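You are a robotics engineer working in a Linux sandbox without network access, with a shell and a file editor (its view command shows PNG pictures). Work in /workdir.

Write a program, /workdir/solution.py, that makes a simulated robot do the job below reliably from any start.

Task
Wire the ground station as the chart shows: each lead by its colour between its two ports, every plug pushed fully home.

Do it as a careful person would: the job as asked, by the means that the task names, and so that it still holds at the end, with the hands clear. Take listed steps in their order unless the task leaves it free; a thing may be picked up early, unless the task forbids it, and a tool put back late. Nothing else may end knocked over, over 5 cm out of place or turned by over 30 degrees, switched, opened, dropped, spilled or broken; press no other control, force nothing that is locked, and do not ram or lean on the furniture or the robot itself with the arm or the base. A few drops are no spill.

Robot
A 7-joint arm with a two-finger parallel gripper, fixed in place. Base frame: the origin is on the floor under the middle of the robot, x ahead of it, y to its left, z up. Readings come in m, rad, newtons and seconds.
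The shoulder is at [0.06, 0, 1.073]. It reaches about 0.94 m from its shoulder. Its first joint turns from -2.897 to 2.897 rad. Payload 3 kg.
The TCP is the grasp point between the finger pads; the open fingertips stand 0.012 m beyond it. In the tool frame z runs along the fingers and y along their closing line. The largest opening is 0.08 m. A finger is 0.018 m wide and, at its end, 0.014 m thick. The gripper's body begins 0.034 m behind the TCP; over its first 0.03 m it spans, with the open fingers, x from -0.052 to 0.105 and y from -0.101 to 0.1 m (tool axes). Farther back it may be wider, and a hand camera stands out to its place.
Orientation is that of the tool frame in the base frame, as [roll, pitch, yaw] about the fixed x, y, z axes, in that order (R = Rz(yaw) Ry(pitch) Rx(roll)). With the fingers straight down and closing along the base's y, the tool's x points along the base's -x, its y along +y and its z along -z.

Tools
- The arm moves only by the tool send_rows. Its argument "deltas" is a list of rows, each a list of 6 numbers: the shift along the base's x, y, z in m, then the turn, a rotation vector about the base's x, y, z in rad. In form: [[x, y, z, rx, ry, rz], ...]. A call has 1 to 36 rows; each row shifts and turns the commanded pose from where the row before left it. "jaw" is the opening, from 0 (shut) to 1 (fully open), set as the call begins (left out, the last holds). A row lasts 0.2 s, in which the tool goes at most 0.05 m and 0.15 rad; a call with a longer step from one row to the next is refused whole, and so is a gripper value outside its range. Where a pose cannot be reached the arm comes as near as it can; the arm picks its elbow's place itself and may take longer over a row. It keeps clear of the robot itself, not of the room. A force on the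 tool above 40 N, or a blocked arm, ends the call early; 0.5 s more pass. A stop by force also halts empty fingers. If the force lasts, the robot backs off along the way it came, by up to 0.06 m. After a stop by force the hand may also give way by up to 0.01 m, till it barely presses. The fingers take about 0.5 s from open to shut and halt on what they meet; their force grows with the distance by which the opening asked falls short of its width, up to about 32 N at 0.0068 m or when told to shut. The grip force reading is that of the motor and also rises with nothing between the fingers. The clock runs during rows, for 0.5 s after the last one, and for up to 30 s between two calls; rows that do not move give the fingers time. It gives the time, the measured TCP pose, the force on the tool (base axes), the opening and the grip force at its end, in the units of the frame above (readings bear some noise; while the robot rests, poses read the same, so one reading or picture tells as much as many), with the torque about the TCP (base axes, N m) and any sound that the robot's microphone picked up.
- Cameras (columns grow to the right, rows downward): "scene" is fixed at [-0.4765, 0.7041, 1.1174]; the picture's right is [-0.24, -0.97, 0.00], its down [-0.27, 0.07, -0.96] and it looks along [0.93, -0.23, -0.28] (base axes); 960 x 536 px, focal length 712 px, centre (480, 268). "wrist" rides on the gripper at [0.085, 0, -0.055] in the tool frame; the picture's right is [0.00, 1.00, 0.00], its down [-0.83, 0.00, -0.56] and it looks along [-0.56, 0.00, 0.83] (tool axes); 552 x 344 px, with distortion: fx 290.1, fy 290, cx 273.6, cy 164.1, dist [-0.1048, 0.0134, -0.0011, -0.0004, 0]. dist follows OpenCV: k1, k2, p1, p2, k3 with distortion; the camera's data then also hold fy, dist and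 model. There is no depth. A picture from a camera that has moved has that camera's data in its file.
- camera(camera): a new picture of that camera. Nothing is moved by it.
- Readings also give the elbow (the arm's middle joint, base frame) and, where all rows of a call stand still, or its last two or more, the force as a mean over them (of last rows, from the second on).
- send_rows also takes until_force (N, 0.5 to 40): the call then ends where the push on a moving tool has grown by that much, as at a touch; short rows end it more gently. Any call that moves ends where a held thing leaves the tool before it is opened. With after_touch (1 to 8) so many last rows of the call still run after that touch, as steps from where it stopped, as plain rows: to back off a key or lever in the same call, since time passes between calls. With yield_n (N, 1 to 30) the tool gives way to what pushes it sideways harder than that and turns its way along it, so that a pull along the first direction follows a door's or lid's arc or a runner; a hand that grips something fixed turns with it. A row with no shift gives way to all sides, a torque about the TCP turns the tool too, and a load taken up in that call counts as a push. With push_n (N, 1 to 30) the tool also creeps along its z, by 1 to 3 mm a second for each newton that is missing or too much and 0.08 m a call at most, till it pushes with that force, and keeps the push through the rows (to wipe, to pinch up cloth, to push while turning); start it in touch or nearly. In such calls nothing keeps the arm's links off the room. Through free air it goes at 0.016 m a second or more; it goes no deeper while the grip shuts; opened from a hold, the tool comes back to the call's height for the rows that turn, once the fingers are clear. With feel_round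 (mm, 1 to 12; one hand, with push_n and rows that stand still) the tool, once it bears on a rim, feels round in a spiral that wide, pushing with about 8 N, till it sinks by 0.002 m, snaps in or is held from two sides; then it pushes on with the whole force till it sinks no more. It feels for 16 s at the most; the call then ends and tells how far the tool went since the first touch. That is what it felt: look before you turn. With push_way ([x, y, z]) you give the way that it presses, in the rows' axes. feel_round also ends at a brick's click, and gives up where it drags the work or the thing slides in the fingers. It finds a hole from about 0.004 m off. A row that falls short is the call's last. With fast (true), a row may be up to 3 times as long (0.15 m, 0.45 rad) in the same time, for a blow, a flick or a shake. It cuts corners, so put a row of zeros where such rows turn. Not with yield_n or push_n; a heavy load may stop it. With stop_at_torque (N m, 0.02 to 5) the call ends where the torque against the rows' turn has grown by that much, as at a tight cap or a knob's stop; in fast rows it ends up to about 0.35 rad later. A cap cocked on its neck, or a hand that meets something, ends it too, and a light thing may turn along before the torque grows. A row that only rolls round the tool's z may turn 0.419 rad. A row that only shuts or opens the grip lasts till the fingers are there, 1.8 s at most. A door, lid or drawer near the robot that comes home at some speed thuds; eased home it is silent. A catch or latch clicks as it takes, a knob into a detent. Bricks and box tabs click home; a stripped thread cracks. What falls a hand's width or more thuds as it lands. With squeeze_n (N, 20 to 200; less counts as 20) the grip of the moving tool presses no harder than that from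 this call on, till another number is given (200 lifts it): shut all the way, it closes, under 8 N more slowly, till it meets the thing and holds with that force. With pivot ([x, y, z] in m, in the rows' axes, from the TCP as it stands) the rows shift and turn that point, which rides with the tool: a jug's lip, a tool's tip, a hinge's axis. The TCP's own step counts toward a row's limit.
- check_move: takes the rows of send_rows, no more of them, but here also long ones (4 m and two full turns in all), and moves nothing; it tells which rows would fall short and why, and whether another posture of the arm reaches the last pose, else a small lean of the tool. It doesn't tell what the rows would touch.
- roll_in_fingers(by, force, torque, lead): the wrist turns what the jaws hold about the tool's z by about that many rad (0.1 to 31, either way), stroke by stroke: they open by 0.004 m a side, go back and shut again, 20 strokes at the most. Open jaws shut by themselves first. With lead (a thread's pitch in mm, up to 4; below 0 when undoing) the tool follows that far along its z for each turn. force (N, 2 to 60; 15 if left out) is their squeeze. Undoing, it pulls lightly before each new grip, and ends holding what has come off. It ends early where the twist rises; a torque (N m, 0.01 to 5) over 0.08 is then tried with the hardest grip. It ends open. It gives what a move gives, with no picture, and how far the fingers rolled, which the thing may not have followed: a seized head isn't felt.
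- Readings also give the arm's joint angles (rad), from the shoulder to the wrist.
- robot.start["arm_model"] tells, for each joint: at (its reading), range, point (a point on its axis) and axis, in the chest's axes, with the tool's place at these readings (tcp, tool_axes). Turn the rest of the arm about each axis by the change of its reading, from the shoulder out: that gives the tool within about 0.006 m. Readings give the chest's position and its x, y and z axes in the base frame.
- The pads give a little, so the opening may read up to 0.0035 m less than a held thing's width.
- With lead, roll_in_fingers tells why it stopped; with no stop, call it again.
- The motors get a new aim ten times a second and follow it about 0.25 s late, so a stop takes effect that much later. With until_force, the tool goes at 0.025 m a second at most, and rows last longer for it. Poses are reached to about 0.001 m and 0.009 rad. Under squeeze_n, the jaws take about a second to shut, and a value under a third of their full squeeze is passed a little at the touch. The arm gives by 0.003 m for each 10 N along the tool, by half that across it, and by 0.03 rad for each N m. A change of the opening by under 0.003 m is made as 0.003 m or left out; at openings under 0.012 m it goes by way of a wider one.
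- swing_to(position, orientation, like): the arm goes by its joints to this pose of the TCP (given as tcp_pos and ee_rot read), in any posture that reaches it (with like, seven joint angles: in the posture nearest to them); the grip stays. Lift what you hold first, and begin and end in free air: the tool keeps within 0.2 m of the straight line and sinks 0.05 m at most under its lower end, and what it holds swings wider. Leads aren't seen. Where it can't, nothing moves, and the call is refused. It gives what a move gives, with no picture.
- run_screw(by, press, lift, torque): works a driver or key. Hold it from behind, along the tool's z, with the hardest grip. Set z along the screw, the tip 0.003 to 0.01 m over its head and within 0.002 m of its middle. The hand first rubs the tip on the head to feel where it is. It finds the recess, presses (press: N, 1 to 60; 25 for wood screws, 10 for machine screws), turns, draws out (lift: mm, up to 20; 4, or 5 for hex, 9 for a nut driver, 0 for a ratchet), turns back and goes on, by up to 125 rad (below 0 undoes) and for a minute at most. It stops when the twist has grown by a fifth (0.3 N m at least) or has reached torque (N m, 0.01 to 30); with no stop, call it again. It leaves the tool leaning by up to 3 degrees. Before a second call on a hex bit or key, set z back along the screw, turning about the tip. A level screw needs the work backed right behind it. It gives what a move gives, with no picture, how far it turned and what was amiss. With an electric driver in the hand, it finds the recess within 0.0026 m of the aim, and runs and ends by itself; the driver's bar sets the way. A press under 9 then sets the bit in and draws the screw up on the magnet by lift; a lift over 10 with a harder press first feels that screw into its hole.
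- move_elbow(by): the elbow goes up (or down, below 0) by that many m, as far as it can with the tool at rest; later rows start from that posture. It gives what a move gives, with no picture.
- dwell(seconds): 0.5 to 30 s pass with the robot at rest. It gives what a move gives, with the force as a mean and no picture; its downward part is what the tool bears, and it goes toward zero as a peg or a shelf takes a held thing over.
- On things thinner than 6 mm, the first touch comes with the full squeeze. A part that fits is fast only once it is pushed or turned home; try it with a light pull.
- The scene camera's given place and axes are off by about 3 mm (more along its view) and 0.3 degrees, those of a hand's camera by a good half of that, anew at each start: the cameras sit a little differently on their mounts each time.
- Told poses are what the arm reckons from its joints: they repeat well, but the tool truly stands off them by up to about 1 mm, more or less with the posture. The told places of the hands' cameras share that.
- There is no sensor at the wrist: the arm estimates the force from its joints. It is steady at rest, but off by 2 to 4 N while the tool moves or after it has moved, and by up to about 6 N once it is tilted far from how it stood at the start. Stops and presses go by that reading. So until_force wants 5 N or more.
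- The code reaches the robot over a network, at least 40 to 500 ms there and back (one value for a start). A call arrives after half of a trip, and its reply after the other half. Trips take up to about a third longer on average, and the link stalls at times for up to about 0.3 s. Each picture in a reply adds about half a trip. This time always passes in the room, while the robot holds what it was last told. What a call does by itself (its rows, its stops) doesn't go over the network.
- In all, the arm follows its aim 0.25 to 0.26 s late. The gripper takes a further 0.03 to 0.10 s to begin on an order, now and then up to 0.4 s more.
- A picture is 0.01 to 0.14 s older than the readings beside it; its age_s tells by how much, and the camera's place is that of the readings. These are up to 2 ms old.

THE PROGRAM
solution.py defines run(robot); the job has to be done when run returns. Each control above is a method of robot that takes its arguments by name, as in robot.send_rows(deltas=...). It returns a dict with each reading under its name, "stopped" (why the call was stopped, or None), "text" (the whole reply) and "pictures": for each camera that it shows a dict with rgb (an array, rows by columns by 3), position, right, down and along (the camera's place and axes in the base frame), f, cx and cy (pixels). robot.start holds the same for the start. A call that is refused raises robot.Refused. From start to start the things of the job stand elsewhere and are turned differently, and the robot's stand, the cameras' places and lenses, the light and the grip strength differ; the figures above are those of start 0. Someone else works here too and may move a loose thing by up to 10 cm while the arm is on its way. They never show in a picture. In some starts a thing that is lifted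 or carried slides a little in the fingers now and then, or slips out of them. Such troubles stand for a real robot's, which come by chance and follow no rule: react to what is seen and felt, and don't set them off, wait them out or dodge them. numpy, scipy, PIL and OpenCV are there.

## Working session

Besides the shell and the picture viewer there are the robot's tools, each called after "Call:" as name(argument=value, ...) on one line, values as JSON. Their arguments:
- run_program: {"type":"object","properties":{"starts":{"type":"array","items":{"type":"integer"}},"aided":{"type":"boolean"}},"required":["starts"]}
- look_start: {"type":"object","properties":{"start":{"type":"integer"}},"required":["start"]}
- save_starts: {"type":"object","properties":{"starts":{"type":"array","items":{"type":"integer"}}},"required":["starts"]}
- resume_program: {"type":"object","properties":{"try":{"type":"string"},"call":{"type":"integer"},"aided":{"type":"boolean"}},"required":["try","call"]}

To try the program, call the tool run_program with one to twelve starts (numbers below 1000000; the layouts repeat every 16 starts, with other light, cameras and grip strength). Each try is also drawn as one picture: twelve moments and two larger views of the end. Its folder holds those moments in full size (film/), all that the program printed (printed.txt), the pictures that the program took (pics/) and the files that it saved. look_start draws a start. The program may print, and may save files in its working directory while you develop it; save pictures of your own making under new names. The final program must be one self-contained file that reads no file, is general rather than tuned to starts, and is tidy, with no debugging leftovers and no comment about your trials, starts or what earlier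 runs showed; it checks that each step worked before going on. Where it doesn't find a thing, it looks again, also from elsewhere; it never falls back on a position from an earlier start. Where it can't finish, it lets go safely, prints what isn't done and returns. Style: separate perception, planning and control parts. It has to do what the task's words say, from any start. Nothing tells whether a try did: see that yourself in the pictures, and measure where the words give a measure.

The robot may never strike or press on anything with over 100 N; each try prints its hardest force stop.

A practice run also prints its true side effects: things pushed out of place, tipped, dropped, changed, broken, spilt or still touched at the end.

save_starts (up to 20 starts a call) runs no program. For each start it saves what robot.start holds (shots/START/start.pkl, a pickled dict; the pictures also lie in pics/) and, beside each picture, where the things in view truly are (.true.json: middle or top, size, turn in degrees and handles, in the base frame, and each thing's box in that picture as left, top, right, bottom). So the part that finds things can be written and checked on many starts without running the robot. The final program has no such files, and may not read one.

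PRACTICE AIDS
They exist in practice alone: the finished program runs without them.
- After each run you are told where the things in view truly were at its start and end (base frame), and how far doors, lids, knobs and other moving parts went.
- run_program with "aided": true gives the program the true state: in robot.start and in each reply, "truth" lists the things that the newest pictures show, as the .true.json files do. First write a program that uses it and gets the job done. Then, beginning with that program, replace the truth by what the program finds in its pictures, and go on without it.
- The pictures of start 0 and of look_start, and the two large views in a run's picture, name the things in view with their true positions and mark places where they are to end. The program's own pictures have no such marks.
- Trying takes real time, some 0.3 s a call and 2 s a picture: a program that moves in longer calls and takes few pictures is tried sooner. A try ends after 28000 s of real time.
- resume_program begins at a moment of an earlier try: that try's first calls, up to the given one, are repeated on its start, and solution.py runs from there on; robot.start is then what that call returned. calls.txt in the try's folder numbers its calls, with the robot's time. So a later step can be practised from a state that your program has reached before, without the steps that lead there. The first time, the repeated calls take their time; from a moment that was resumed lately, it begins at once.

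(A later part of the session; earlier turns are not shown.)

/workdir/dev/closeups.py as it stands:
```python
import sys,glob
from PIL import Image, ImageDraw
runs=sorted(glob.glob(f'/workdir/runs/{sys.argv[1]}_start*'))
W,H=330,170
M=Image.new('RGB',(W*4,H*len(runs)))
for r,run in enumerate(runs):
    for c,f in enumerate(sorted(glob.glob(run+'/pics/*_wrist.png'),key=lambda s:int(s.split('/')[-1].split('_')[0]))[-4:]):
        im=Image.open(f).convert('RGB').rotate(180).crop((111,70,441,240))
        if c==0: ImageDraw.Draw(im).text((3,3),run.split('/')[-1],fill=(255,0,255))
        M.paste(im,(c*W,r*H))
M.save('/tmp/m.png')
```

Call:
run_program(starts=[288,289,290,291,292,293,294,295])

```text
start 288: the program ran to its end; ended at 895 s after 427 calls; force stops 0; side effects: none; picture: runs/055_start288/film.png
truly, at the start (base frame, m): red lead middle [0.127, 0.741, 0.743]; red plug middle [0.238, 0.794, 0.746], turned -78.0 degrees; red plug middle [0.25, 0.736, 0.746], turned -78.0 degrees; white lead middle [0.247, 0.607, 0.743]; white plug middle [0.339, 0.693, 0.746], turned -61.0 degrees; white plug middle [0.368, 0.64, 0.746], turned -61.0 degrees; green lead middle [0.322, 0.484, 0.743]; green plug middle [0.412, 0.568, 0.746], turned -61.0 degrees; green plug middle [0.441, 0.516, 0.746], turned -61.0 degrees; yellow lead middle [0.313, 0.341, 0.741]; yellow plug middle [0.37, 0.452, 0.746], turned -41.0 degrees; yellow plug middle [0.415, 0.413, 0.746], turned -41.0 degrees; blue lead middle [0.53, 0.271, 0.743]; blue plug middle [0.614, 0.362, 0.746], turned -57.0 degrees; blue plug middle [0.646, 0.311, 0.746], turned -57.0 degrees
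truly, at the end (base frame, m): red lead middle [0.498, 0.466, 0.767]; red plug middle [0.658, 0.432, 0.776], turned -45.0 degrees; red plug middle [0.463, 0.627, 0.776], turned -45.0 degrees; white lead middle [0.562, 0.367, 0.757]; white plug middle [0.589, 0.504, 0.776], turned -45.0 degrees; white plug middle [0.694, 0.4, 0.776], turned -45.0 degrees; green lead middle [0.268, 0.66, 0.756]; green plug middle [0.302, 0.788, 0.776], turned -45.0 degrees; green plug middle [0.398, 0.692, 0.776], turned -45.0 degrees; yellow lead middle [0.385, 0.587, 0.759]; yellow plug middle [0.337, 0.756, 0.776], turned -45.0 degrees; yellow plug middle [0.556, 0.537, 0.776], turned -45.0 degrees; blue lead middle [0.397, 0.53, 0.757]; blue plug middle [0.43, 0.66, 0.776], turned -45.0 degrees; blue plug middle [0.522, 0.568, 0.776], turned -45.0 degrees
All five leads are wired as the chart shows.

start 289: the program ran to its end; ended at 1043 s after 463 calls; force stops 0; side effects: none; picture: runs/055_start289/film.png
truly, at the start (base frame, m): red lead middle [0.153, 0.617, 0.743]; red plug middle [0.259, 0.681, 0.746], turned -73.0 degrees; red plug middle [0.276, 0.623, 0.746], turned -73.0 degrees; white lead middle [0.25, 0.504, 0.743]; white plug middle [0.359, 0.568, 0.746], turned -73.0 degrees; white plug middle [0.376, 0.511, 0.746], turned -73.0 degrees; green lead middle [0.358, 0.406, 0.743]; green plug middle [0.435, 0.503, 0.746], turned -52.0 degrees; green plug middle [0.471, 0.455, 0.746], turned -52.0 degrees; yellow lead middle [0.438, 0.269, 0.744]; yellow plug middle [0.466, 0.39, 0.746], turned -31.0 degrees; yellow plug middle [0.519, 0.366, 0.746], turned -29.0 degrees; blue lead middle [0.47, 0.233, 0.744]; blue plug middle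 [0.584, 0.285, 0.746], turned -78.0 degrees; blue plug middle [0.589, 0.23, 0.746], turned -74.0 degrees
truly, at the end (base frame, m): red lead middle [0.5, 0.399, 0.768]; red plug middle [0.658, 0.361, 0.776], turned -45.0 degrees; red plug middle [0.463, 0.556, 0.776], turned -45.0 degrees; white lead middle [0.563, 0.307, 0.767]; white plug middle [0.694, 0.329, 0.776], turned -45.0 degrees; white plug middle [0.589, 0.433, 0.776], turned -36.0 degrees; green lead middle [0.27, 0.588, 0.755]; green plug middle [0.302, 0.718, 0.776], turned -45.0 degrees; green plug middle [0.398, 0.621, 0.776], turned -45.0 degrees; yellow lead middle [0.388, 0.527, 0.759]; yellow plug middle [0.556, 0.466, 0.776], turned 135.0 degrees; yellow plug middle [0.337, 0.685, 0.776], turned -45.0 degrees; blue lead middle [0.397, 0.459, 0.758]; blue plug middle [0.43, 0.589, 0.776], turned -45.0 degrees; blue plug middle [0.522, 0.497, 0.776], turned -45.0 degrees
All five leads are wired as the chart shows.

start 290: the program ran to its end; ended at 864 s after 403 calls; force stops 0; side effects: none; picture: runs/055_start290/film.png
truly, at the start (base frame, m): red lead middle [0.0, 0.548, 0.744]; red plug middle [0.085, 0.64, 0.746], turned -56.0 degrees; red plug middle [0.115, 0.587, 0.747], turned -56.0 degrees; white lead middle [0.107, 0.541, 0.743]; white plug middle [0.213, 0.608, 0.746], turned -72.0 degrees; white plug middle [0.233, 0.551, 0.746], turned -72.0 degrees; green lead middle [0.226, 0.358, 0.743]; green plug middle [0.249, 0.479, 0.746], turned -25.0 degrees; green plug middle [0.303, 0.454, 0.746], turned -25.0 degrees; yellow lead middle [0.301, 0.316, 0.743]; yellow plug middle [0.347, 0.433, 0.746], turned -35.0 degrees; yellow plug middle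 [0.396, 0.398, 0.746], turned -35.0 degrees; blue lead middle [0.405, 0.199, 0.743]; blue plug middle [0.495, 0.284, 0.746], turned -61.0 degrees; blue plug middle [0.524, 0.231, 0.746], turned -61.0 degrees
truly, at the end (base frame, m): red lead middle [0.355, 0.397, 0.766]; red plug middle [0.517, 0.361, 0.776], turned -45.0 degrees; red plug middle [0.321, 0.556, 0.776], turned -56.0 degrees; white lead middle [0.42, 0.297, 0.756]; white plug middle [0.448, 0.433, 0.776], turned -45.0 degrees; white plug middle [0.552, 0.329, 0.776], turned -45.0 degrees; green lead middle [0.126, 0.59, 0.756]; green plug middle [0.16, 0.718, 0.776], turned -45.0 degrees; green plug middle [0.256, 0.621, 0.776], turned -45.0 degrees; yellow lead middle [0.244, 0.516, 0.759]; yellow plug middle [0.196, 0.685, 0.776], turned -45.0 degrees; yellow plug middle [0.415, 0.466, 0.776], turned -45.0 degrees; blue lead middle [0.254, 0.462, 0.755]; blue plug middle [0.289, 0.589, 0.776], turned -45.0 degrees; blue plug middle [0.381, 0.497, 0.776], turned -45.0 degrees
All five leads are wired as the chart shows.

start 291: the program ran to its end; ended at 908 s after 405 calls; force stops 0; side effects: none; picture: runs/055_start291/film.png
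truly, at the start (base frame, m): red lead middle [0.239, 0.616, 0.743]; red plug middle [0.333, 0.696, 0.746], turned -64.0 degrees; red plug middle [0.359, 0.643, 0.746], turned -64.0 degrees; white lead middle [0.394, 0.389, 0.743]; white plug middle [0.428, 0.511, 0.746], turned -28.0 degrees; white plug middle [0.477, 0.48, 0.746], turned -31.0 degrees; green lead middle [0.477, 0.352, 0.744]; green plug middle [0.555, 0.448, 0.746], turned -51.0 degrees; green plug middle [0.59, 0.402, 0.746], turned -56.0 degrees; yellow lead middle [0.542, 0.321, 0.743]; yellow plug middle [0.646, 0.39, 0.746], turned -71.0 degrees; yellow plug middle [0.666, 0.333, 0.746], turned -70.0 degrees; blue lead middle [0.542, 0.156, 0.743]; blue plug middle [0.633, 0.239, 0.746], turned -62.0 degrees; blue plug middle [0.662, 0.187, 0.746], turned -62.0 degrees
truly, at the end (base frame, m): red lead middle [0.602, 0.361, 0.766]; red plug middle [0.764, 0.326, 0.776], turned -45.0 degrees; red plug middle [0.569, 0.521, 0.776], turned -64.0 degrees; white lead middle [0.667, 0.262, 0.756]; white plug middle [0.695, 0.398, 0.776], turned -45.0 degrees; white plug middle [0.8, 0.293, 0.776], turned -45.0 degrees; green lead middle [0.373, 0.555, 0.755]; green plug middle [0.408, 0.682, 0.776], turned -45.0 degrees; green plug middle [0.504, 0.586, 0.776], turned -45.0 degrees; yellow lead middle [0.492, 0.481, 0.759]; yellow plug middle [0.443, 0.65, 0.776], turned -45.0 degrees; yellow plug middle [0.663, 0.431, 0.776], turned -45.0 degrees; blue lead middle [0.5, 0.428, 0.756]; blue plug middle [0.536, 0.553, 0.776], turned -45.0 degrees; blue plug middle [0.628, 0.462, 0.776], turned -45.0 degrees
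All five leads are wired as the chart shows.

start 292: the program ran to its end; ended at 883 s after 448 calls; force stops 0; side effects: none; picture: runs/055_start292/film.png
truly, at the start (base frame, m): red lead middle [0.033, 0.517, 0.743]; red plug middle [0.063, 0.636, 0.746], turned -29.0 degrees; red plug middle [0.116, 0.607, 0.746], turned -29.0 degrees; white lead middle [0.137, 0.433, 0.744]; white plug middle [0.165, 0.555, 0.746], turned -24.0 degrees; white plug middle [0.219, 0.529, 0.746], turned -30.0 degrees; green lead middle [0.182, 0.392, 0.743]; green plug middle [0.245, 0.497, 0.746], turned -41.0 degrees; green plug middle [0.287, 0.456, 0.746], turned -45.0 degrees; yellow lead middle [0.309, 0.31, 0.743]; yellow plug middle [0.356, 0.427, 0.746], turned -36.0 degrees; yellow plug middle [0.404, 0.392, 0.746], turned -36.0 degrees; blue lead middle [0.345, 0.173, 0.743]; blue plug middle [0.389, 0.287, 0.746], turned -35.0 degrees; blue plug middle [0.438, 0.253, 0.746], turned -35.0 degrees
truly, at the end (base frame, m): red lead middle [0.358, 0.398, 0.767]; red plug middle [0.517, 0.361, 0.776], turned -45.0 degrees; red plug middle [0.322, 0.556, 0.776], turned -45.0 degrees; white lead middle [0.42, 0.297, 0.756]; white plug middle [0.448, 0.433, 0.776], turned -45.0 degrees; white plug middle [0.552, 0.329, 0.776], turned -45.0 degrees; green lead middle [0.126, 0.589, 0.756]; green plug middle [0.16, 0.718, 0.776], turned -45.0 degrees; green plug middle [0.256, 0.621, 0.776], turned -45.0 degrees; yellow lead middle [0.244, 0.516, 0.759]; yellow plug middle [0.196, 0.685, 0.776], turned -45.0 degrees; yellow plug middle [0.415, 0.466, 0.776], turned -45.0 degrees; blue lead middle [0.255, 0.46, 0.756]; blue plug middle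 [0.289, 0.589, 0.776], turned -45.0 degrees; blue plug middle [0.381, 0.497, 0.776], turned -45.0 degrees
All five leads are wired as the chart shows.

start 293: the program ran to its end; ended at 865 s after 427 calls; force stops 0; side effects: none; picture: runs/055_start293/film.png
truly, at the start (base frame, m): red lead middle [0.211, 0.582, 0.743]; red plug middle [0.279, 0.686, 0.746], turned -47.0 degrees; red plug middle [0.319, 0.641, 0.746], turned -47.0 degrees; white lead middle [0.222, 0.477, 0.743]; white plug middle [0.336, 0.531, 0.746], turned -79.0 degrees; white plug middle [0.348, 0.472, 0.746], turned -79.0 degrees; green lead middle [0.366, 0.386, 0.744]; green plug middle [0.406, 0.506, 0.746], turned -31.0 degrees; green plug middle [0.457, 0.466, 0.747], turned -37.0 degrees; yellow lead middle [0.407, 0.371, 0.743]; yellow plug middle [0.505, 0.45, 0.746], turned -65.0 degrees; yellow plug middle [0.528, 0.395, 0.746], turned -60.0 degrees; blue lead middle [0.554, 0.143, 0.743]; blue plug middle [0.559, 0.266, 0.746], turned -16.0 degrees; blue plug middle [0.617, 0.249, 0.746], turned -16.0 degrees
truly, at the end (base frame, m): red lead middle [0.499, 0.397, 0.766]; red plug middle [0.658, 0.361, 0.776], turned -45.0 degrees; red plug middle [0.463, 0.556, 0.776], turned -45.0 degrees; white lead middle [0.563, 0.307, 0.767]; white plug middle [0.694, 0.329, 0.776], turned -45.0 degrees; white plug middle [0.589, 0.433, 0.776], turned 104.0 degrees; green lead middle [0.267, 0.591, 0.755]; green plug middle [0.302, 0.718, 0.776], turned -45.0 degrees; green plug middle [0.398, 0.621, 0.776], turned -45.0 degrees; yellow lead middle [0.386, 0.516, 0.759]; yellow plug middle [0.337, 0.685, 0.776], turned -45.0 degrees; yellow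 plug middle [0.556, 0.466, 0.776], turned -45.0 degrees; blue lead middle [0.397, 0.46, 0.757]; blue plug middle [0.43, 0.589, 0.776], turned -45.0 degrees; blue plug middle [0.522, 0.497, 0.776], turned -45.0 degrees
All five leads are wired as the chart shows.

start 294: the program ran to its end; ended at 1029 s after 411 calls; force stops 0; side effects: none; picture: runs/055_start294/film.png
truly, at the start (base frame, m): red lead middle [0.112, 0.673, 0.743]; red plug middle [0.214, 0.743, 0.746], turned -70.0 degrees; red plug middle [0.234, 0.687, 0.746], turned -70.0 degrees; white lead middle [0.275, 0.522, 0.743]; white plug middle [0.291, 0.64, 0.746], turned -28.0 degrees; white plug middle [0.352, 0.628, 0.746], turned -25.0 degrees; green lead middle [0.265, 0.485, 0.745]; green plug middle [0.375, 0.542, 0.747], turned -79.0 degrees; green plug middle [0.389, 0.481, 0.746], turned -72.0 degrees; yellow lead middle [0.321, 0.295, 0.742]; yellow plug middle [0.338, 0.421, 0.746], turned -22.0 degrees; yellow plug middle [0.393, 0.396, 0.747], turned -19.0 degrees; blue lead middle [0.422, 0.364, 0.757]; blue plug middle [0.523, 0.424, 0.746], turned -84.0 degrees; blue plug middle [0.543, 0.372, 0.746], turned 2.0 degrees
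truly, at the end (base frame, m): red lead middle [0.434, 0.463, 0.764]; red plug middle [0.587, 0.432, 0.776], turned -45.0 degrees; red plug middle [0.392, 0.627, 0.776], turned -45.0 degrees; white lead middle [0.491, 0.367, 0.755]; white plug middle [0.518, 0.504, 0.776], turned -45.0 degrees; white plug middle [0.623, 0.4, 0.776], turned -45.0 degrees; green lead middle [0.205, 0.672, 0.757]; green plug middle [0.327, 0.692, 0.776], turned -45.0 degrees; green plug middle [0.231, 0.788, 0.776], turned -45.0 degrees; yellow lead middle [0.315, 0.587, 0.758]; yellow plug middle [0.267, 0.756, 0.776], turned -45.0 degrees; yellow plug middle [0.486, 0.537, 0.776], turned -45.0 degrees; blue lead middle [0.328, 0.528, 0.759]; blue plug middle [0.36, 0.659, 0.776], turned 111.0 degrees; blue plug middle [0.452, 0.568, 0.776], turned -45.0 degrees
All five leads are wired as the chart shows.

start 295: the program ran to its end; ended at 902 s after 428 calls; force stops 0; side effects: none; picture: runs/055_start295/film.png
truly, at the start (base frame, m): red lead middle [0.13, 0.524, 0.743]; red plug middle [0.224, 0.604, 0.746], turned -64.0 degrees; red plug middle [0.25, 0.55, 0.746], turned -64.0 degrees; white lead middle [0.259, 0.413, 0.743]; white plug middle [0.295, 0.533, 0.746], turned -31.0 degrees; white plug middle [0.346, 0.503, 0.746], turned -31.0 degrees; green lead middle [0.367, 0.372, 0.743]; green plug middle [0.437, 0.474, 0.746], turned -49.0 degrees; green plug middle [0.476, 0.429, 0.746], turned -49.0 degrees; yellow lead middle [0.462, 0.219, 0.744]; yellow plug middle [0.459, 0.343, 0.746], turned -12.0 degrees; yellow plug middle [0.517, 0.333, 0.746], turned -14.0 degrees; blue lead middle [0.514, 0.189, 0.744]; blue plug middle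 [0.613, 0.277, 0.746], turned -57.0 degrees; blue plug middle [0.624, 0.213, 0.746], turned -57.0 degrees; wiring chart middle [0.613, 0.698, 0.963], turned -43.0 degrees
truly, at the end (base frame, m): red lead middle [0.461, 0.362, 0.763]; red plug middle [0.623, 0.326, 0.776], turned -45.0 degrees; red plug middle [0.428, 0.521, 0.776], turned 113.0 degrees; white lead middle [0.526, 0.261, 0.757]; white plug middle [0.554, 0.398, 0.776], turned -45.0 degrees; white plug middle [0.658, 0.293, 0.776], turned -45.0 degrees; green lead middle [0.234, 0.552, 0.757]; green plug middle [0.266, 0.682, 0.776], turned -45.0 degrees; green plug middle [0.363, 0.586, 0.776], turned -45.0 degrees; yellow lead middle [0.362, 0.493, 0.763]; yellow plug middle [0.521, 0.431, 0.776], turned -45.0 degrees; yellow plug middle [0.302, 0.65, 0.776], turned -45.0 degrees; blue lead middle [0.369, 0.434, 0.765]; blue plug middle [0.487, 0.462, 0.776], turned 135.0 degrees; blue plug middle [0.395, 0.553, 0.776], turned -45.0 degrees
All five leads are wired as the chart shows.
```

```bash
cd /workdir; python3 dev/closeups.py 055; python3 dev/steps.py 055
```

```text
288 14 R12@041 R14@067 W12@095 W15@121 G21@149 G21@182 Y21@215 Y21@247 B21@279 B18@312 W22@340 W21@374 R20@405 R18@436 7
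289 15 R12@038 R14@066 W13@095 W15@122 G18@150 G18@180 Y25@209 Y32@247 Y21@291 B17@323 B22@351 W20@383 W18@414 R20@442 R21@473 7
290 13 R15@040 W11@073 W14@097 G22@124 G18@158 Y18@188 Y17@217 B19@245 B18@276 W25@304 W22@341 R24@374 R19@409 7
291 13 R11@038 R13@063 W16@091 G22@122 G20@158 Y22@190 Y18@223 B19@252 B21@282 W24@314 W18@349 R21@377 R21@410 7
292 14 R13@040 R14@067 W16@096 B20@127 G21@160 Y16@193 Y20@220 B21@251 B22@283 W33@316 W22@361 W21@394 R18@425 R21@453 7
293 14 R12@037 R14@063 W13@092 W14@119 G25@146 G21@184 Y21@217 Y16@249 B22@276 B20@309 W26@339 W18@377 R19@405 R18@434 7
294 13 R12@039 R14@068 W17@096 G21@129 G21@163 Y24@196 Y20@232 B21@263 B20@295 W24@326 W21@361 R18@393 R19@421 7
295 14 R12@038 R14@064 W12@093 W16@118 G16@147 G20@175 Y25@207 Y23@245 B19@279 B19@309 W23@339 W19@374 R22@403 R20@436 7
```

View /tmp/m.png

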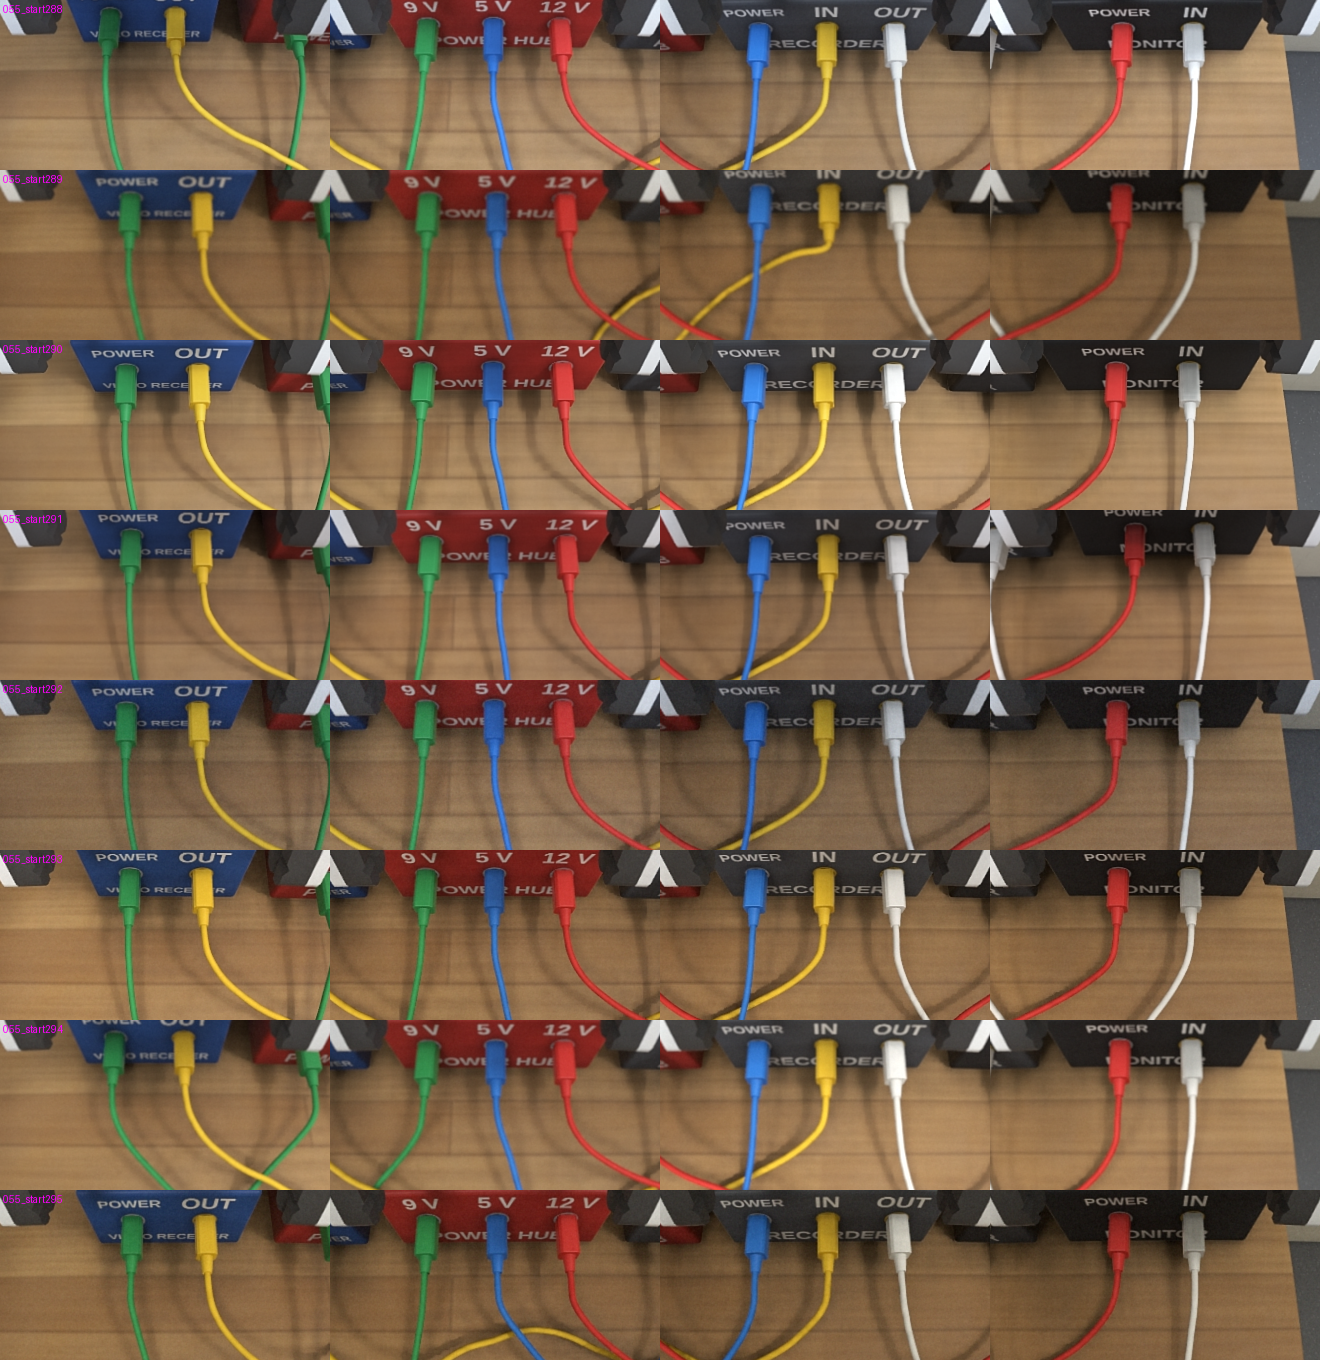

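```bash
cd /workdir && ls runs/055_start289 runs/055_start289/film; awk '$1>=180 && $1<=300' runs/055_start289/calls.txt | cut -c1-170 | head -125
```

```text
runs/055_start289:
calls.txt
film
film.png
pics
printed.txt
solution.py

runs/055_start289/film:
00_0s.png
01_38s.png
02_69s.png
03_117s.png
04_167s.png
05_228s.png
06_326s.png
07_408s.png
08_576s.png
09_809s.png
10_898s.png
11_1043s.png
180 386.5 s send_rows
181 389.1 s send_rows
182 406.8 s send_rows
183 407.8 s send_rows
184 412.1 s send_rows
185 418.1 s send_rows
186 432.6 s send_rows
187 436.2 s send_rows
188 438.6 s send_rows
189 439.6 s send_rows
190 440.6 s send_rows
191 441.6 s send_rows
192 442.6 s send_rows
193 443.6 s send_rows
194 444.8 s send_rows
195 447.2 s send_rows
196 448.1 s send_rows
197 449.7 s send_rows
198 451.2 s send_rows
199 455.0 s send_rows
200 457.7 s send_rows
201 457.9 s camera
202 460.6 s send_rows
203 460.9 s camera
204 462.9 s send_rows
205 463.2 s camera
206 465.2 s send_rows
207 465.5 s camera
208 471.3 s send_rows
209 471.5 s camera
210 473.6 s send_rows
211 474.5 s send_rows
212 476.6 s send_rows
213 477.8 s send_rows
214 479.1 s send_rows
215 481.4 s send_rows
216 485.6 s send_rows
217 489.2 s send_rows
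218 491.7 s send_rows
219 492.7 s send_rows
220 493.7 s send_rows
221 494.6 s send_rows
222 495.6 s send_rows
223 496.6 s send_rows
224 497.8 s send_rows
225 500.1 s send_rows
226 501.2 s send_rows
227 518.1 s send_rows
228 520.7 s send_rows
229 523.3 s send_rows
230 525.9 s send_rows
231 526.8 s send_rows
232 528.2 s send_rows
233 532.5 s send_rows
234 536.6 s send_rows
235 539.1 s send_rows
236 540.6 s send_rows
237 542.0 s send_rows
238 543.4 s send_rows
239 546.0 s send_rows
240 552.1 s send_rows
241 554.8 s send_rows
242 555.1 s camera
243 557.7 s send_rows
244 558.0 s camera
245 559.9 s send_rows
246 560.1 s camera
247 562.0 s send_rows
248 562.3 s camera
249 568.0 s send_rows
250 568.3 s camera
251 570.2 s send_rows
252 571.3 s send_rows
253 573.4 s send_rows
254 574.6 s send_rows
255 575.9 s send_rows
256 578.4 s send_rows
257 582.9 s send_rows
258 586.5 s send_rows
259 588.9 s send_rows
260 589.9 s send_rows
261 590.9 s send_rows
262 591.9 s send_rows
263 592.9 s send_rows
264 594.2 s send_rows
265 596.5 s send_rows
266 599.1 s send_rows
267 600.1 s send_rows
268 601.6 s send_rows
269 603.0 s send_rows
270 606.9 s send_rows
271 608.6 s send_rows
272 608.9 s camera
273 611.6 s send_rows
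274 611.9 s camera
275 613.8 s send_rows
276 614.0 s camera
277 616.1 s send_rows
278 616.5 s camera
279 622.7 s send_rows
280 622.9 s camera
281 624.7 s send_rows
282 626.9 s send_rows
283 628.5 s send_rows
284 630.5 s send_rows
285 632.9 s send_rows
286 646.6 s send_rows
287 650.4 s send_rows
288 652.7 s send_rows
289 653.7 s send_rows
290 654.6 s send_rows
291 656.3 s send_rows
292 658.6 s send_rows
293 659.6 s send_rows
294 661.2 s send_rows
295 662.5 s send_rows
296 666.2 s send_rows
297 668.4 s send_rows
298 668.6 s camera
299 670.6 s send_rows
300 670.9 s camera
```

Call:
run_program(starts=[296,297,298,299,300,301,302,303])

```text
start 296: the program ran to its end; ended at 865 s after 430 calls; force stops 0; side effects: none; picture: runs/056_start296/film.png
truly, at the start (base frame, m): red lead middle [0.433, 0.198, 0.743]; red plug middle [0.556, 0.188, 0.746], turned -109.0 degrees; red plug middle [0.537, 0.131, 0.746], turned -109.0 degrees; white lead middle [0.513, 0.036, 0.743]; white plug middle [0.631, 0.079, 0.746], turned -84.0 degrees; white plug middle [0.637, 0.019, 0.746], turned -84.0 degrees; green lead middle [0.442, -0.086, 0.743]; green plug middle [0.564, -0.069, 0.746], turned -97.0 degrees; green plug middle [0.557, -0.129, 0.746], turned -97.0 degrees; yellow lead middle [0.426, -0.251, 0.744]; yellow plug middle [0.543, -0.203, 0.746], turned -83.0 degrees; yellow plug middle [0.549, -0.255, 0.746], turned -78.0 degrees; blue lead middle [0.43, -0.307, 0.744]; blue plug middle [0.553, -0.332, 0.746], turned -114.0 degrees; blue plug middle [0.523, -0.383, 0.746], turned -117.0 degrees
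truly, at the end (base frame, m): red lead middle [0.586, -0.171, 0.767]; red plug middle [0.671, -0.31, 0.776], turned -90.0 degrees; red plug middle [0.67, -0.034, 0.775], turned -89.0 degrees; white lead middle [0.557, -0.289, 0.756]; white plug middle [0.673, -0.21, 0.776], turned -90.0 degrees; white plug middle [0.673, -0.358, 0.776], turned -90.0 degrees; green lead middle [0.556, 0.126, 0.755]; green plug middle [0.671, 0.194, 0.776], turned -90.0 degrees; green plug middle [0.671, 0.058, 0.776], turned -90.0 degrees; yellow lead middle [0.589, -0.009, 0.765]; yellow plug middle [0.673, -0.164, 0.776], turned 90.0 degrees; yellow plug middle [0.673, 0.146, 0.776], turned -90.0 degrees; blue lead middle [0.555, -0.058, 0.763]; blue plug middle [0.671, 0.012, 0.776], turned 3.0 degrees; blue plug middle [0.671, -0.118, 0.776], turned -90.0 degrees
All five leads are wired as the chart shows.

start 297: the program ran to its end; ended at 923 s after 421 calls; force stops 0; side effects: none; picture: runs/056_start297/film.png
truly, at the start (base frame, m): red lead middle [0.13, 0.485, 0.743]; red plug middle [0.157, 0.606, 0.746], turned -25.0 degrees; red plug middle [0.209, 0.578, 0.746], turned -29.0 degrees; white lead middle [0.231, 0.497, 0.743]; white plug middle [0.293, 0.606, 0.746], turned -39.0 degrees; white plug middle [0.337, 0.565, 0.746], turned -45.0 degrees; green lead middle [0.299, 0.387, 0.743]; green plug middle [0.372, 0.486, 0.746], turned -51.0 degrees; green plug middle [0.41, 0.44, 0.746], turned -51.0 degrees; yellow lead middle [0.225, 0.294, 0.741]; yellow plug middle [0.297, 0.397, 0.747], turned -48.0 degrees; yellow plug middle [0.336, 0.352, 0.746], turned -49.0 degrees; blue lead middle [0.385, 0.156, 0.742]; blue plug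 middle [0.453, 0.259, 0.746], turned -48.0 degrees; blue plug middle [0.494, 0.214, 0.746], turned -48.0 degrees
truly, at the end (base frame, m): red lead middle [0.421, 0.393, 0.759]; red plug middle [0.392, 0.556, 0.775], turned -45.0 degrees; red plug middle [0.587, 0.361, 0.776], turned -45.0 degrees; white lead middle [0.493, 0.307, 0.767]; white plug middle [0.623, 0.329, 0.776], turned -45.0 degrees; white plug middle [0.518, 0.433, 0.776], turned 135.0 degrees; green lead middle [0.196, 0.591, 0.754]; green plug middle [0.231, 0.717, 0.776], turned -45.0 degrees; green plug middle [0.327, 0.621, 0.776], turned -45.0 degrees; yellow lead middle [0.316, 0.514, 0.759]; yellow plug middle [0.266, 0.685, 0.776], turned -45.0 degrees; yellow plug middle [0.486, 0.466, 0.776], turned -45.0 degrees; blue lead middle [0.323, 0.462, 0.757]; blue plug middle [0.36, 0.589, 0.776], turned -45.0 degrees; blue plug middle [0.452, 0.497, 0.776], turned -45.0 degrees
All five leads are wired as the chart shows.

start 298: the program ran to its end; ended at 877 s after 426 calls; force stops 0; side effects: none; picture: runs/056_start298/film.png
truly, at the start (base frame, m): red lead middle [0.125, 0.749, 0.743]; red plug middle [0.223, 0.825, 0.746], turned -67.0 degrees; red plug middle [0.247, 0.77, 0.746], turned -67.0 degrees; white lead middle [0.332, 0.513, 0.745]; white plug middle [0.343, 0.639, 0.746], turned -17.0 degrees; white plug middle [0.399, 0.617, 0.746], turned -18.0 degrees; green lead middle [0.358, 0.466, 0.743]; green plug middle [0.448, 0.55, 0.746], turned -58.0 degrees; green plug middle [0.477, 0.497, 0.746], turned -63.0 degrees; yellow lead middle [0.439, 0.364, 0.743]; yellow plug middle [0.53, 0.45, 0.746], turned -60.0 degrees; yellow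 plug middle [0.56, 0.398, 0.746], turned -60.0 degrees; blue lead middle [0.5, 0.273, 0.743]; blue plug middle [0.597, 0.349, 0.746], turned -66.0 degrees; blue plug middle [0.621, 0.294, 0.746], turned -66.0 degrees
truly, at the end (base frame, m): red lead middle [0.5, 0.464, 0.766]; red plug middle [0.658, 0.432, 0.776], turned -45.0 degrees; red plug middle [0.463, 0.627, 0.775], turned -45.0 degrees; white lead middle [0.563, 0.378, 0.767]; white plug middle [0.693, 0.399, 0.776], turned -45.0 degrees; white plug middle [0.589, 0.504, 0.776], turned 127.0 degrees; green lead middle [0.269, 0.659, 0.755]; green plug middle [0.302, 0.788, 0.776], turned -45.0 degrees; green plug middle [0.398, 0.692, 0.776], turned -45.0 degrees; yellow lead middle [0.386, 0.587, 0.758]; yellow plug middle [0.337, 0.756, 0.776], turned -45.0 degrees; yellow plug middle [0.556, 0.537, 0.776], turned -45.0 degrees; blue lead middle [0.399, 0.529, 0.757]; blue plug middle [0.43, 0.66, 0.776], turned -45.0 degrees; blue plug middle [0.522, 0.568, 0.776], turned -45.0 degrees
All five leads are wired as the chart shows.

start 299: the program ran to its end; ended at 963 s after 448 calls; force stops 0; side effects: none; picture: runs/056_start299/film.png
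truly, at the start (base frame, m): red lead middle [0.137, 0.588, 0.743]; red plug middle [0.208, 0.689, 0.746], turned -49.0 degrees; red plug middle [0.247, 0.644, 0.746], turned -49.0 degrees; white lead middle [0.337, 0.478, 0.743]; white plug middle [0.402, 0.585, 0.746], turned -45.0 degrees; white plug middle [0.445, 0.543, 0.746], turned -45.0 degrees; green lead middle [0.352, 0.448, 0.743]; green plug middle [0.415, 0.554, 0.746], turned -45.0 degrees; green plug middle [0.457, 0.511, 0.746], turned -46.0 degrees; yellow lead middle [0.371, 0.335, 0.743]; yellow plug middle [0.422, 0.45, 0.746], turned -38.0 degrees; yellow plug middle [0.469, 0.413, 0.746], turned -38.0 degrees; blue lead middle [0.498, 0.382, 0.743]; blue plug middle [0.538, 0.501, 0.746], turned -38.0 degrees; blue plug middle [0.585, 0.464, 0.746], turned -38.0 degrees
truly, at the end (base frame, m): red lead middle [0.497, 0.466, 0.765]; red plug middle [0.658, 0.432, 0.775], turned -45.0 degrees; red plug middle [0.463, 0.627, 0.775], turned -44.0 degrees; white lead middle [0.561, 0.368, 0.756]; white plug middle [0.589, 0.504, 0.776], turned -45.0 degrees; white plug middle [0.694, 0.4, 0.776], turned -45.0 degrees; green lead middle [0.267, 0.66, 0.756]; green plug middle [0.302, 0.788, 0.776], turned -45.0 degrees; green plug middle [0.398, 0.692, 0.776], turned -45.0 degrees; yellow lead middle [0.386, 0.587, 0.758]; yellow plug middle [0.337, 0.756, 0.776], turned -45.0 degrees; yellow plug middle [0.556, 0.537, 0.776], turned -45.0 degrees; blue lead middle [0.403, 0.525, 0.756]; blue plug middle [0.43, 0.66, 0.776], turned -45.0 degrees; blue plug middle [0.522, 0.568, 0.776], turned -45.0 degrees
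All five leads are wired as the chart shows.

start 300: the program ran to its end; ended at 868 s after 423 calls; force stops 0; side effects: none; picture: runs/056_start300/film.png
truly, at the start (base frame, m): red lead middle [0.148, 0.615, 0.743]; red plug middle [0.178, 0.734, 0.746], turned -28.0 degrees; red plug middle [0.231, 0.706, 0.746], turned -28.0 degrees; white lead middle [0.225, 0.484, 0.743]; white plug middle [0.257, 0.605, 0.746], turned -29.0 degrees; white plug middle [0.31, 0.577, 0.746], turned -29.0 degrees; green lead middle [0.359, 0.436, 0.743]; green plug middle [0.381, 0.557, 0.746], turned -28.0 degrees; green plug middle [0.434, 0.528, 0.746], turned -28.0 degrees; yellow lead middle [0.334, 0.327, 0.743]; yellow plug middle [0.391, 0.438, 0.746], turned -41.0 degrees; yellow plug middle [0.436, 0.399, 0.746], turned -41.0 degrees; blue lead middle [0.45, 0.2, 0.743]; blue plug middle [0.485, 0.318, 0.746], turned -31.0 degrees; blue plug middle [0.537, 0.287, 0.746], turned -31.0 degrees
truly, at the end (base frame, m): red lead middle [0.432, 0.463, 0.764]; red plug middle [0.587, 0.432, 0.776], turned -45.0 degrees; red plug middle [0.392, 0.627, 0.776], turned -45.0 degrees; white lead middle [0.492, 0.378, 0.767]; white plug middle [0.623, 0.399, 0.776], turned -45.0 degrees; white plug middle [0.518, 0.504, 0.776], turned 62.0 degrees; green lead middle [0.209, 0.657, 0.772]; green plug middle [0.327, 0.692, 0.776], turned 135.0 degrees; green plug middle [0.231, 0.788, 0.776], turned -45.0 degrees; yellow lead middle [0.314, 0.587, 0.759]; yellow plug middle [0.267, 0.756, 0.776], turned -45.0 degrees; yellow plug middle [0.486, 0.537, 0.776], turned -45.0 degrees; blue lead middle [0.326, 0.53, 0.756]; blue plug middle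 [0.36, 0.659, 0.775], turned -45.0 degrees; blue plug middle [0.452, 0.568, 0.776], turned -45.0 degrees
All five leads are wired as the chart shows.

start 301: the program ran to its end; ended at 939 s after 411 calls; force stops 0; side effects: none; picture: runs/056_start301/film.png
truly, at the start (base frame, m): red lead middle [0.189, 0.699, 0.743]; red plug middle [0.271, 0.791, 0.746], turned -56.0 degrees; red plug middle [0.305, 0.741, 0.746], turned -56.0 degrees; white lead middle [0.301, 0.552, 0.743]; white plug middle [0.382, 0.647, 0.746], turned -55.0 degrees; white plug middle [0.417, 0.598, 0.746], turned -55.0 degrees; green lead middle [0.378, 0.425, 0.743]; green plug middle [0.444, 0.529, 0.746], turned -47.0 degrees; green plug middle [0.485, 0.485, 0.746], turned -47.0 degrees; yellow lead middle [0.516, 0.301, 0.743]; yellow plug middle [0.555, 0.42, 0.746], turned -32.0 degrees; yellow plug middle [0.606, 0.388, 0.746], turned -32.0 degrees; blue lead middle [0.567, 0.209, 0.743]; blue plug middle [0.643, 0.306, 0.746], turned -52.0 degrees; blue plug middle [0.68, 0.259, 0.746], turned -52.0 degrees
truly, at the end (base frame, m): red lead middle [0.535, 0.434, 0.767]; red plug middle [0.694, 0.396, 0.776], turned -45.0 degrees; red plug middle [0.498, 0.592, 0.776], turned -45.0 degrees; white lead middle [0.597, 0.332, 0.757]; white plug middle [0.624, 0.469, 0.776], turned -45.0 degrees; white plug middle [0.729, 0.364, 0.776], turned -45.0 degrees; green lead middle [0.304, 0.624, 0.756]; green plug middle [0.337, 0.753, 0.776], turned -45.0 degrees; green plug middle [0.433, 0.657, 0.776], turned -45.0 degrees; yellow lead middle [0.421, 0.552, 0.759]; yellow plug middle [0.373, 0.72, 0.776], turned -45.0 degrees; yellow plug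 middle [0.592, 0.501, 0.776], turned -45.0 degrees; blue lead middle [0.432, 0.495, 0.757]; blue plug middle [0.466, 0.624, 0.776], turned -45.0 degrees; blue plug middle [0.558, 0.532, 0.776], turned -45.0 degrees
All five leads are wired as the chart shows.

start 302: the program ran to its end; ended at 872 s after 415 calls; force stops 0; side effects: none; picture: runs/056_start302/film.png
truly, at the start (base frame, m): red lead middle [0.175, 0.479, 0.745]; red plug middle [0.198, 0.6, 0.746], turned -26.0 degrees; red plug middle [0.249, 0.577, 0.747], turned -23.0 degrees; white lead middle [0.202, 0.455, 0.744]; white plug middle [0.308, 0.522, 0.746], turned -72.0 degrees; white plug middle [0.327, 0.465, 0.746], turned -67.0 degrees; green lead middle [0.362, 0.268, 0.743]; green plug middle [0.361, 0.392, 0.746], turned -14.0 degrees; green plug middle [0.419, 0.377, 0.746], turned -14.0 degrees; yellow lead middle [0.486, 0.204, 0.744]; yellow plug middle [0.466, 0.329, 0.746], turned -6.0 degrees; yellow plug middle [0.526, 0.321, 0.746], turned -7.0 degrees; blue lead middle [0.471, 0.185, 0.745]; blue plug middle [0.579, 0.244, 0.747], turned -76.0 degrees; blue plug middle [0.595, 0.186, 0.746], turned -76.0 degrees
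truly, at the end (base frame, m): red lead middle [0.492, 0.323, 0.759]; red plug middle [0.463, 0.486, 0.776], turned -45.0 degrees; red plug middle [0.658, 0.29, 0.776], turned -45.0 degrees; white lead middle [0.563, 0.237, 0.767]; white plug middle [0.694, 0.258, 0.776], turned -45.0 degrees; white plug middle [0.589, 0.363, 0.776], turned -38.0 degrees; green lead middle [0.268, 0.519, 0.756]; green plug middle [0.302, 0.647, 0.776], turned -45.0 degrees; green plug middle [0.398, 0.551, 0.776], turned -45.0 degrees; yellow lead middle [0.385, 0.446, 0.759]; yellow plug middle [0.337, 0.614, 0.776], turned -45.0 degrees; yellow plug middle [0.556, 0.395, 0.776], turned -45.0 degrees; blue lead middle [0.394, 0.392, 0.756]; blue plug middle [0.43, 0.518, 0.776], turned -45.0 degrees; blue plug middle [0.522, 0.426, 0.776], turned -45.0 degrees
All five leads are wired as the chart shows.

start 303: the program ran to its end; ended at 910 s after 419 calls; force stops 0; side effects: none; picture: runs/056_start303/film.png
truly, at the start (base frame, m): red lead middle [-0.001, 0.594, 0.743]; red plug middle [0.107, 0.652, 0.746], turned -76.0 degrees; red plug middle [0.122, 0.594, 0.746], turned -76.0 degrees; white lead middle [0.188, 0.434, 0.743]; white plug middle [0.264, 0.534, 0.746], turned -51.0 degrees; white plug middle [0.302, 0.487, 0.746], turned -51.0 degrees; green lead middle [0.236, 0.3, 0.745]; green plug middle [0.286, 0.414, 0.747], turned -34.0 degrees; green plug middle [0.327, 0.381, 0.749], turned -36.0 degrees; yellow lead middle [0.288, 0.351, 0.743]; yellow plug middle [0.397, 0.414, 0.746], turned -74.0 degrees; yellow plug middle [0.413, 0.356, 0.746], turned -74.0 degrees; blue lead middle [0.402, 0.239, 0.743]; blue plug middle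 [0.479, 0.335, 0.746], turned -53.0 degrees; blue plug middle [0.515, 0.287, 0.746], turned -53.0 degrees
truly, at the end (base frame, m): red lead middle [0.386, 0.358, 0.758]; red plug middle [0.357, 0.521, 0.776], turned -45.0 degrees; red plug middle [0.552, 0.326, 0.776], turned -45.0 degrees; white lead middle [0.457, 0.272, 0.767]; white plug middle [0.588, 0.293, 0.776], turned -45.0 degrees; white plug middle [0.483, 0.398, 0.776], turned -33.0 degrees; green lead middle [0.161, 0.555, 0.755]; green plug middle [0.196, 0.682, 0.776], turned -45.0 degrees; green plug middle [0.292, 0.586, 0.776], turned -45.0 degrees; yellow lead middle [0.28, 0.481, 0.759]; yellow plug middle [0.231, 0.65, 0.776], turned -45.0 degrees; yellow plug middle [0.45, 0.431, 0.776], turned -45.0 degrees; blue lead middle [0.289, 0.426, 0.756]; blue plug middle [0.324, 0.553, 0.776], turned -45.0 degrees; blue plug middle [0.416, 0.462, 0.776], turned -45.0 degrees
All five leads are wired as the chart shows.
```

```bash
cd /workdir; python3 dev/closeups.py 056; python3 dev/steps.py 056; md5sum solution.py runs/055_start289/solution.py runs/056_start303/solution.py; cat runs/05[56]_start*/printed.txt | sort | uniq -c
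```

```text
296 14 R11@041 R15@066 W12@096 W14@121 G20@147 G21@180 Y24@212 Y23@249 B18@283 B17@312 W27@339 W19@378 R18@407 R21@435 7
297 13 R15@038 W12@069 W14@095 G24@123 G20@160 Y21@192 Y21@224 B22@256 B18@289 W23@318 W22@352 R27@385 R23@423 7
298 14 R12@038 R13@064 W16@092 W14@124 G18@150 G18@180 Y22@210 Y22@244 B16@277 B20@304 W29@334 W20@375 R19@405 R19@434 7
299 15 B17@037 R11@071 R13@096 W17@122 W14@153 G19@179 G20@209 Y19@240 Y23@270 B20@304 B21@334 W22@366 W17@399 R17@426 R21@453 7
300 14 R11@037 R13@062 W11@090 W15@114 G22@142 G18@177 Y21@206 Y20@239 B20@270 B21@301 W28@332 W18@372 R18@400 R19@429 7
301 14 R11@039 R14@066 W12@097 W14@122 G20@149 G19@181 Y18@212 Y21@241 B18@273 B18@302 W24@331 W18@367 R17@395 R19@422 7
302 13 R16@037 W14@070 W14@097 G21@124 G19@157 Y25@188 Y22@226 B21@259 B18@291 W23@319 W22@354 R23@386 R18@421 7
303 14 R11@040 R14@065 W13@094 W14@121 G23@147 G17@184 Y16@212 Y18@240 B18@268 B18@297 W27@326 W19@365 R23@394 R18@428 7
28d91a25aa6f6bdb018c9ed847bdd063  solution.py
28d91a25aa6f6bdb018c9ed847bdd063  runs/055_start289/solution.py
28d91a25aa6f6bdb018c9ed847bdd063  runs/056_start303/solution.py
     16 All five leads are wired as the chart shows.
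```

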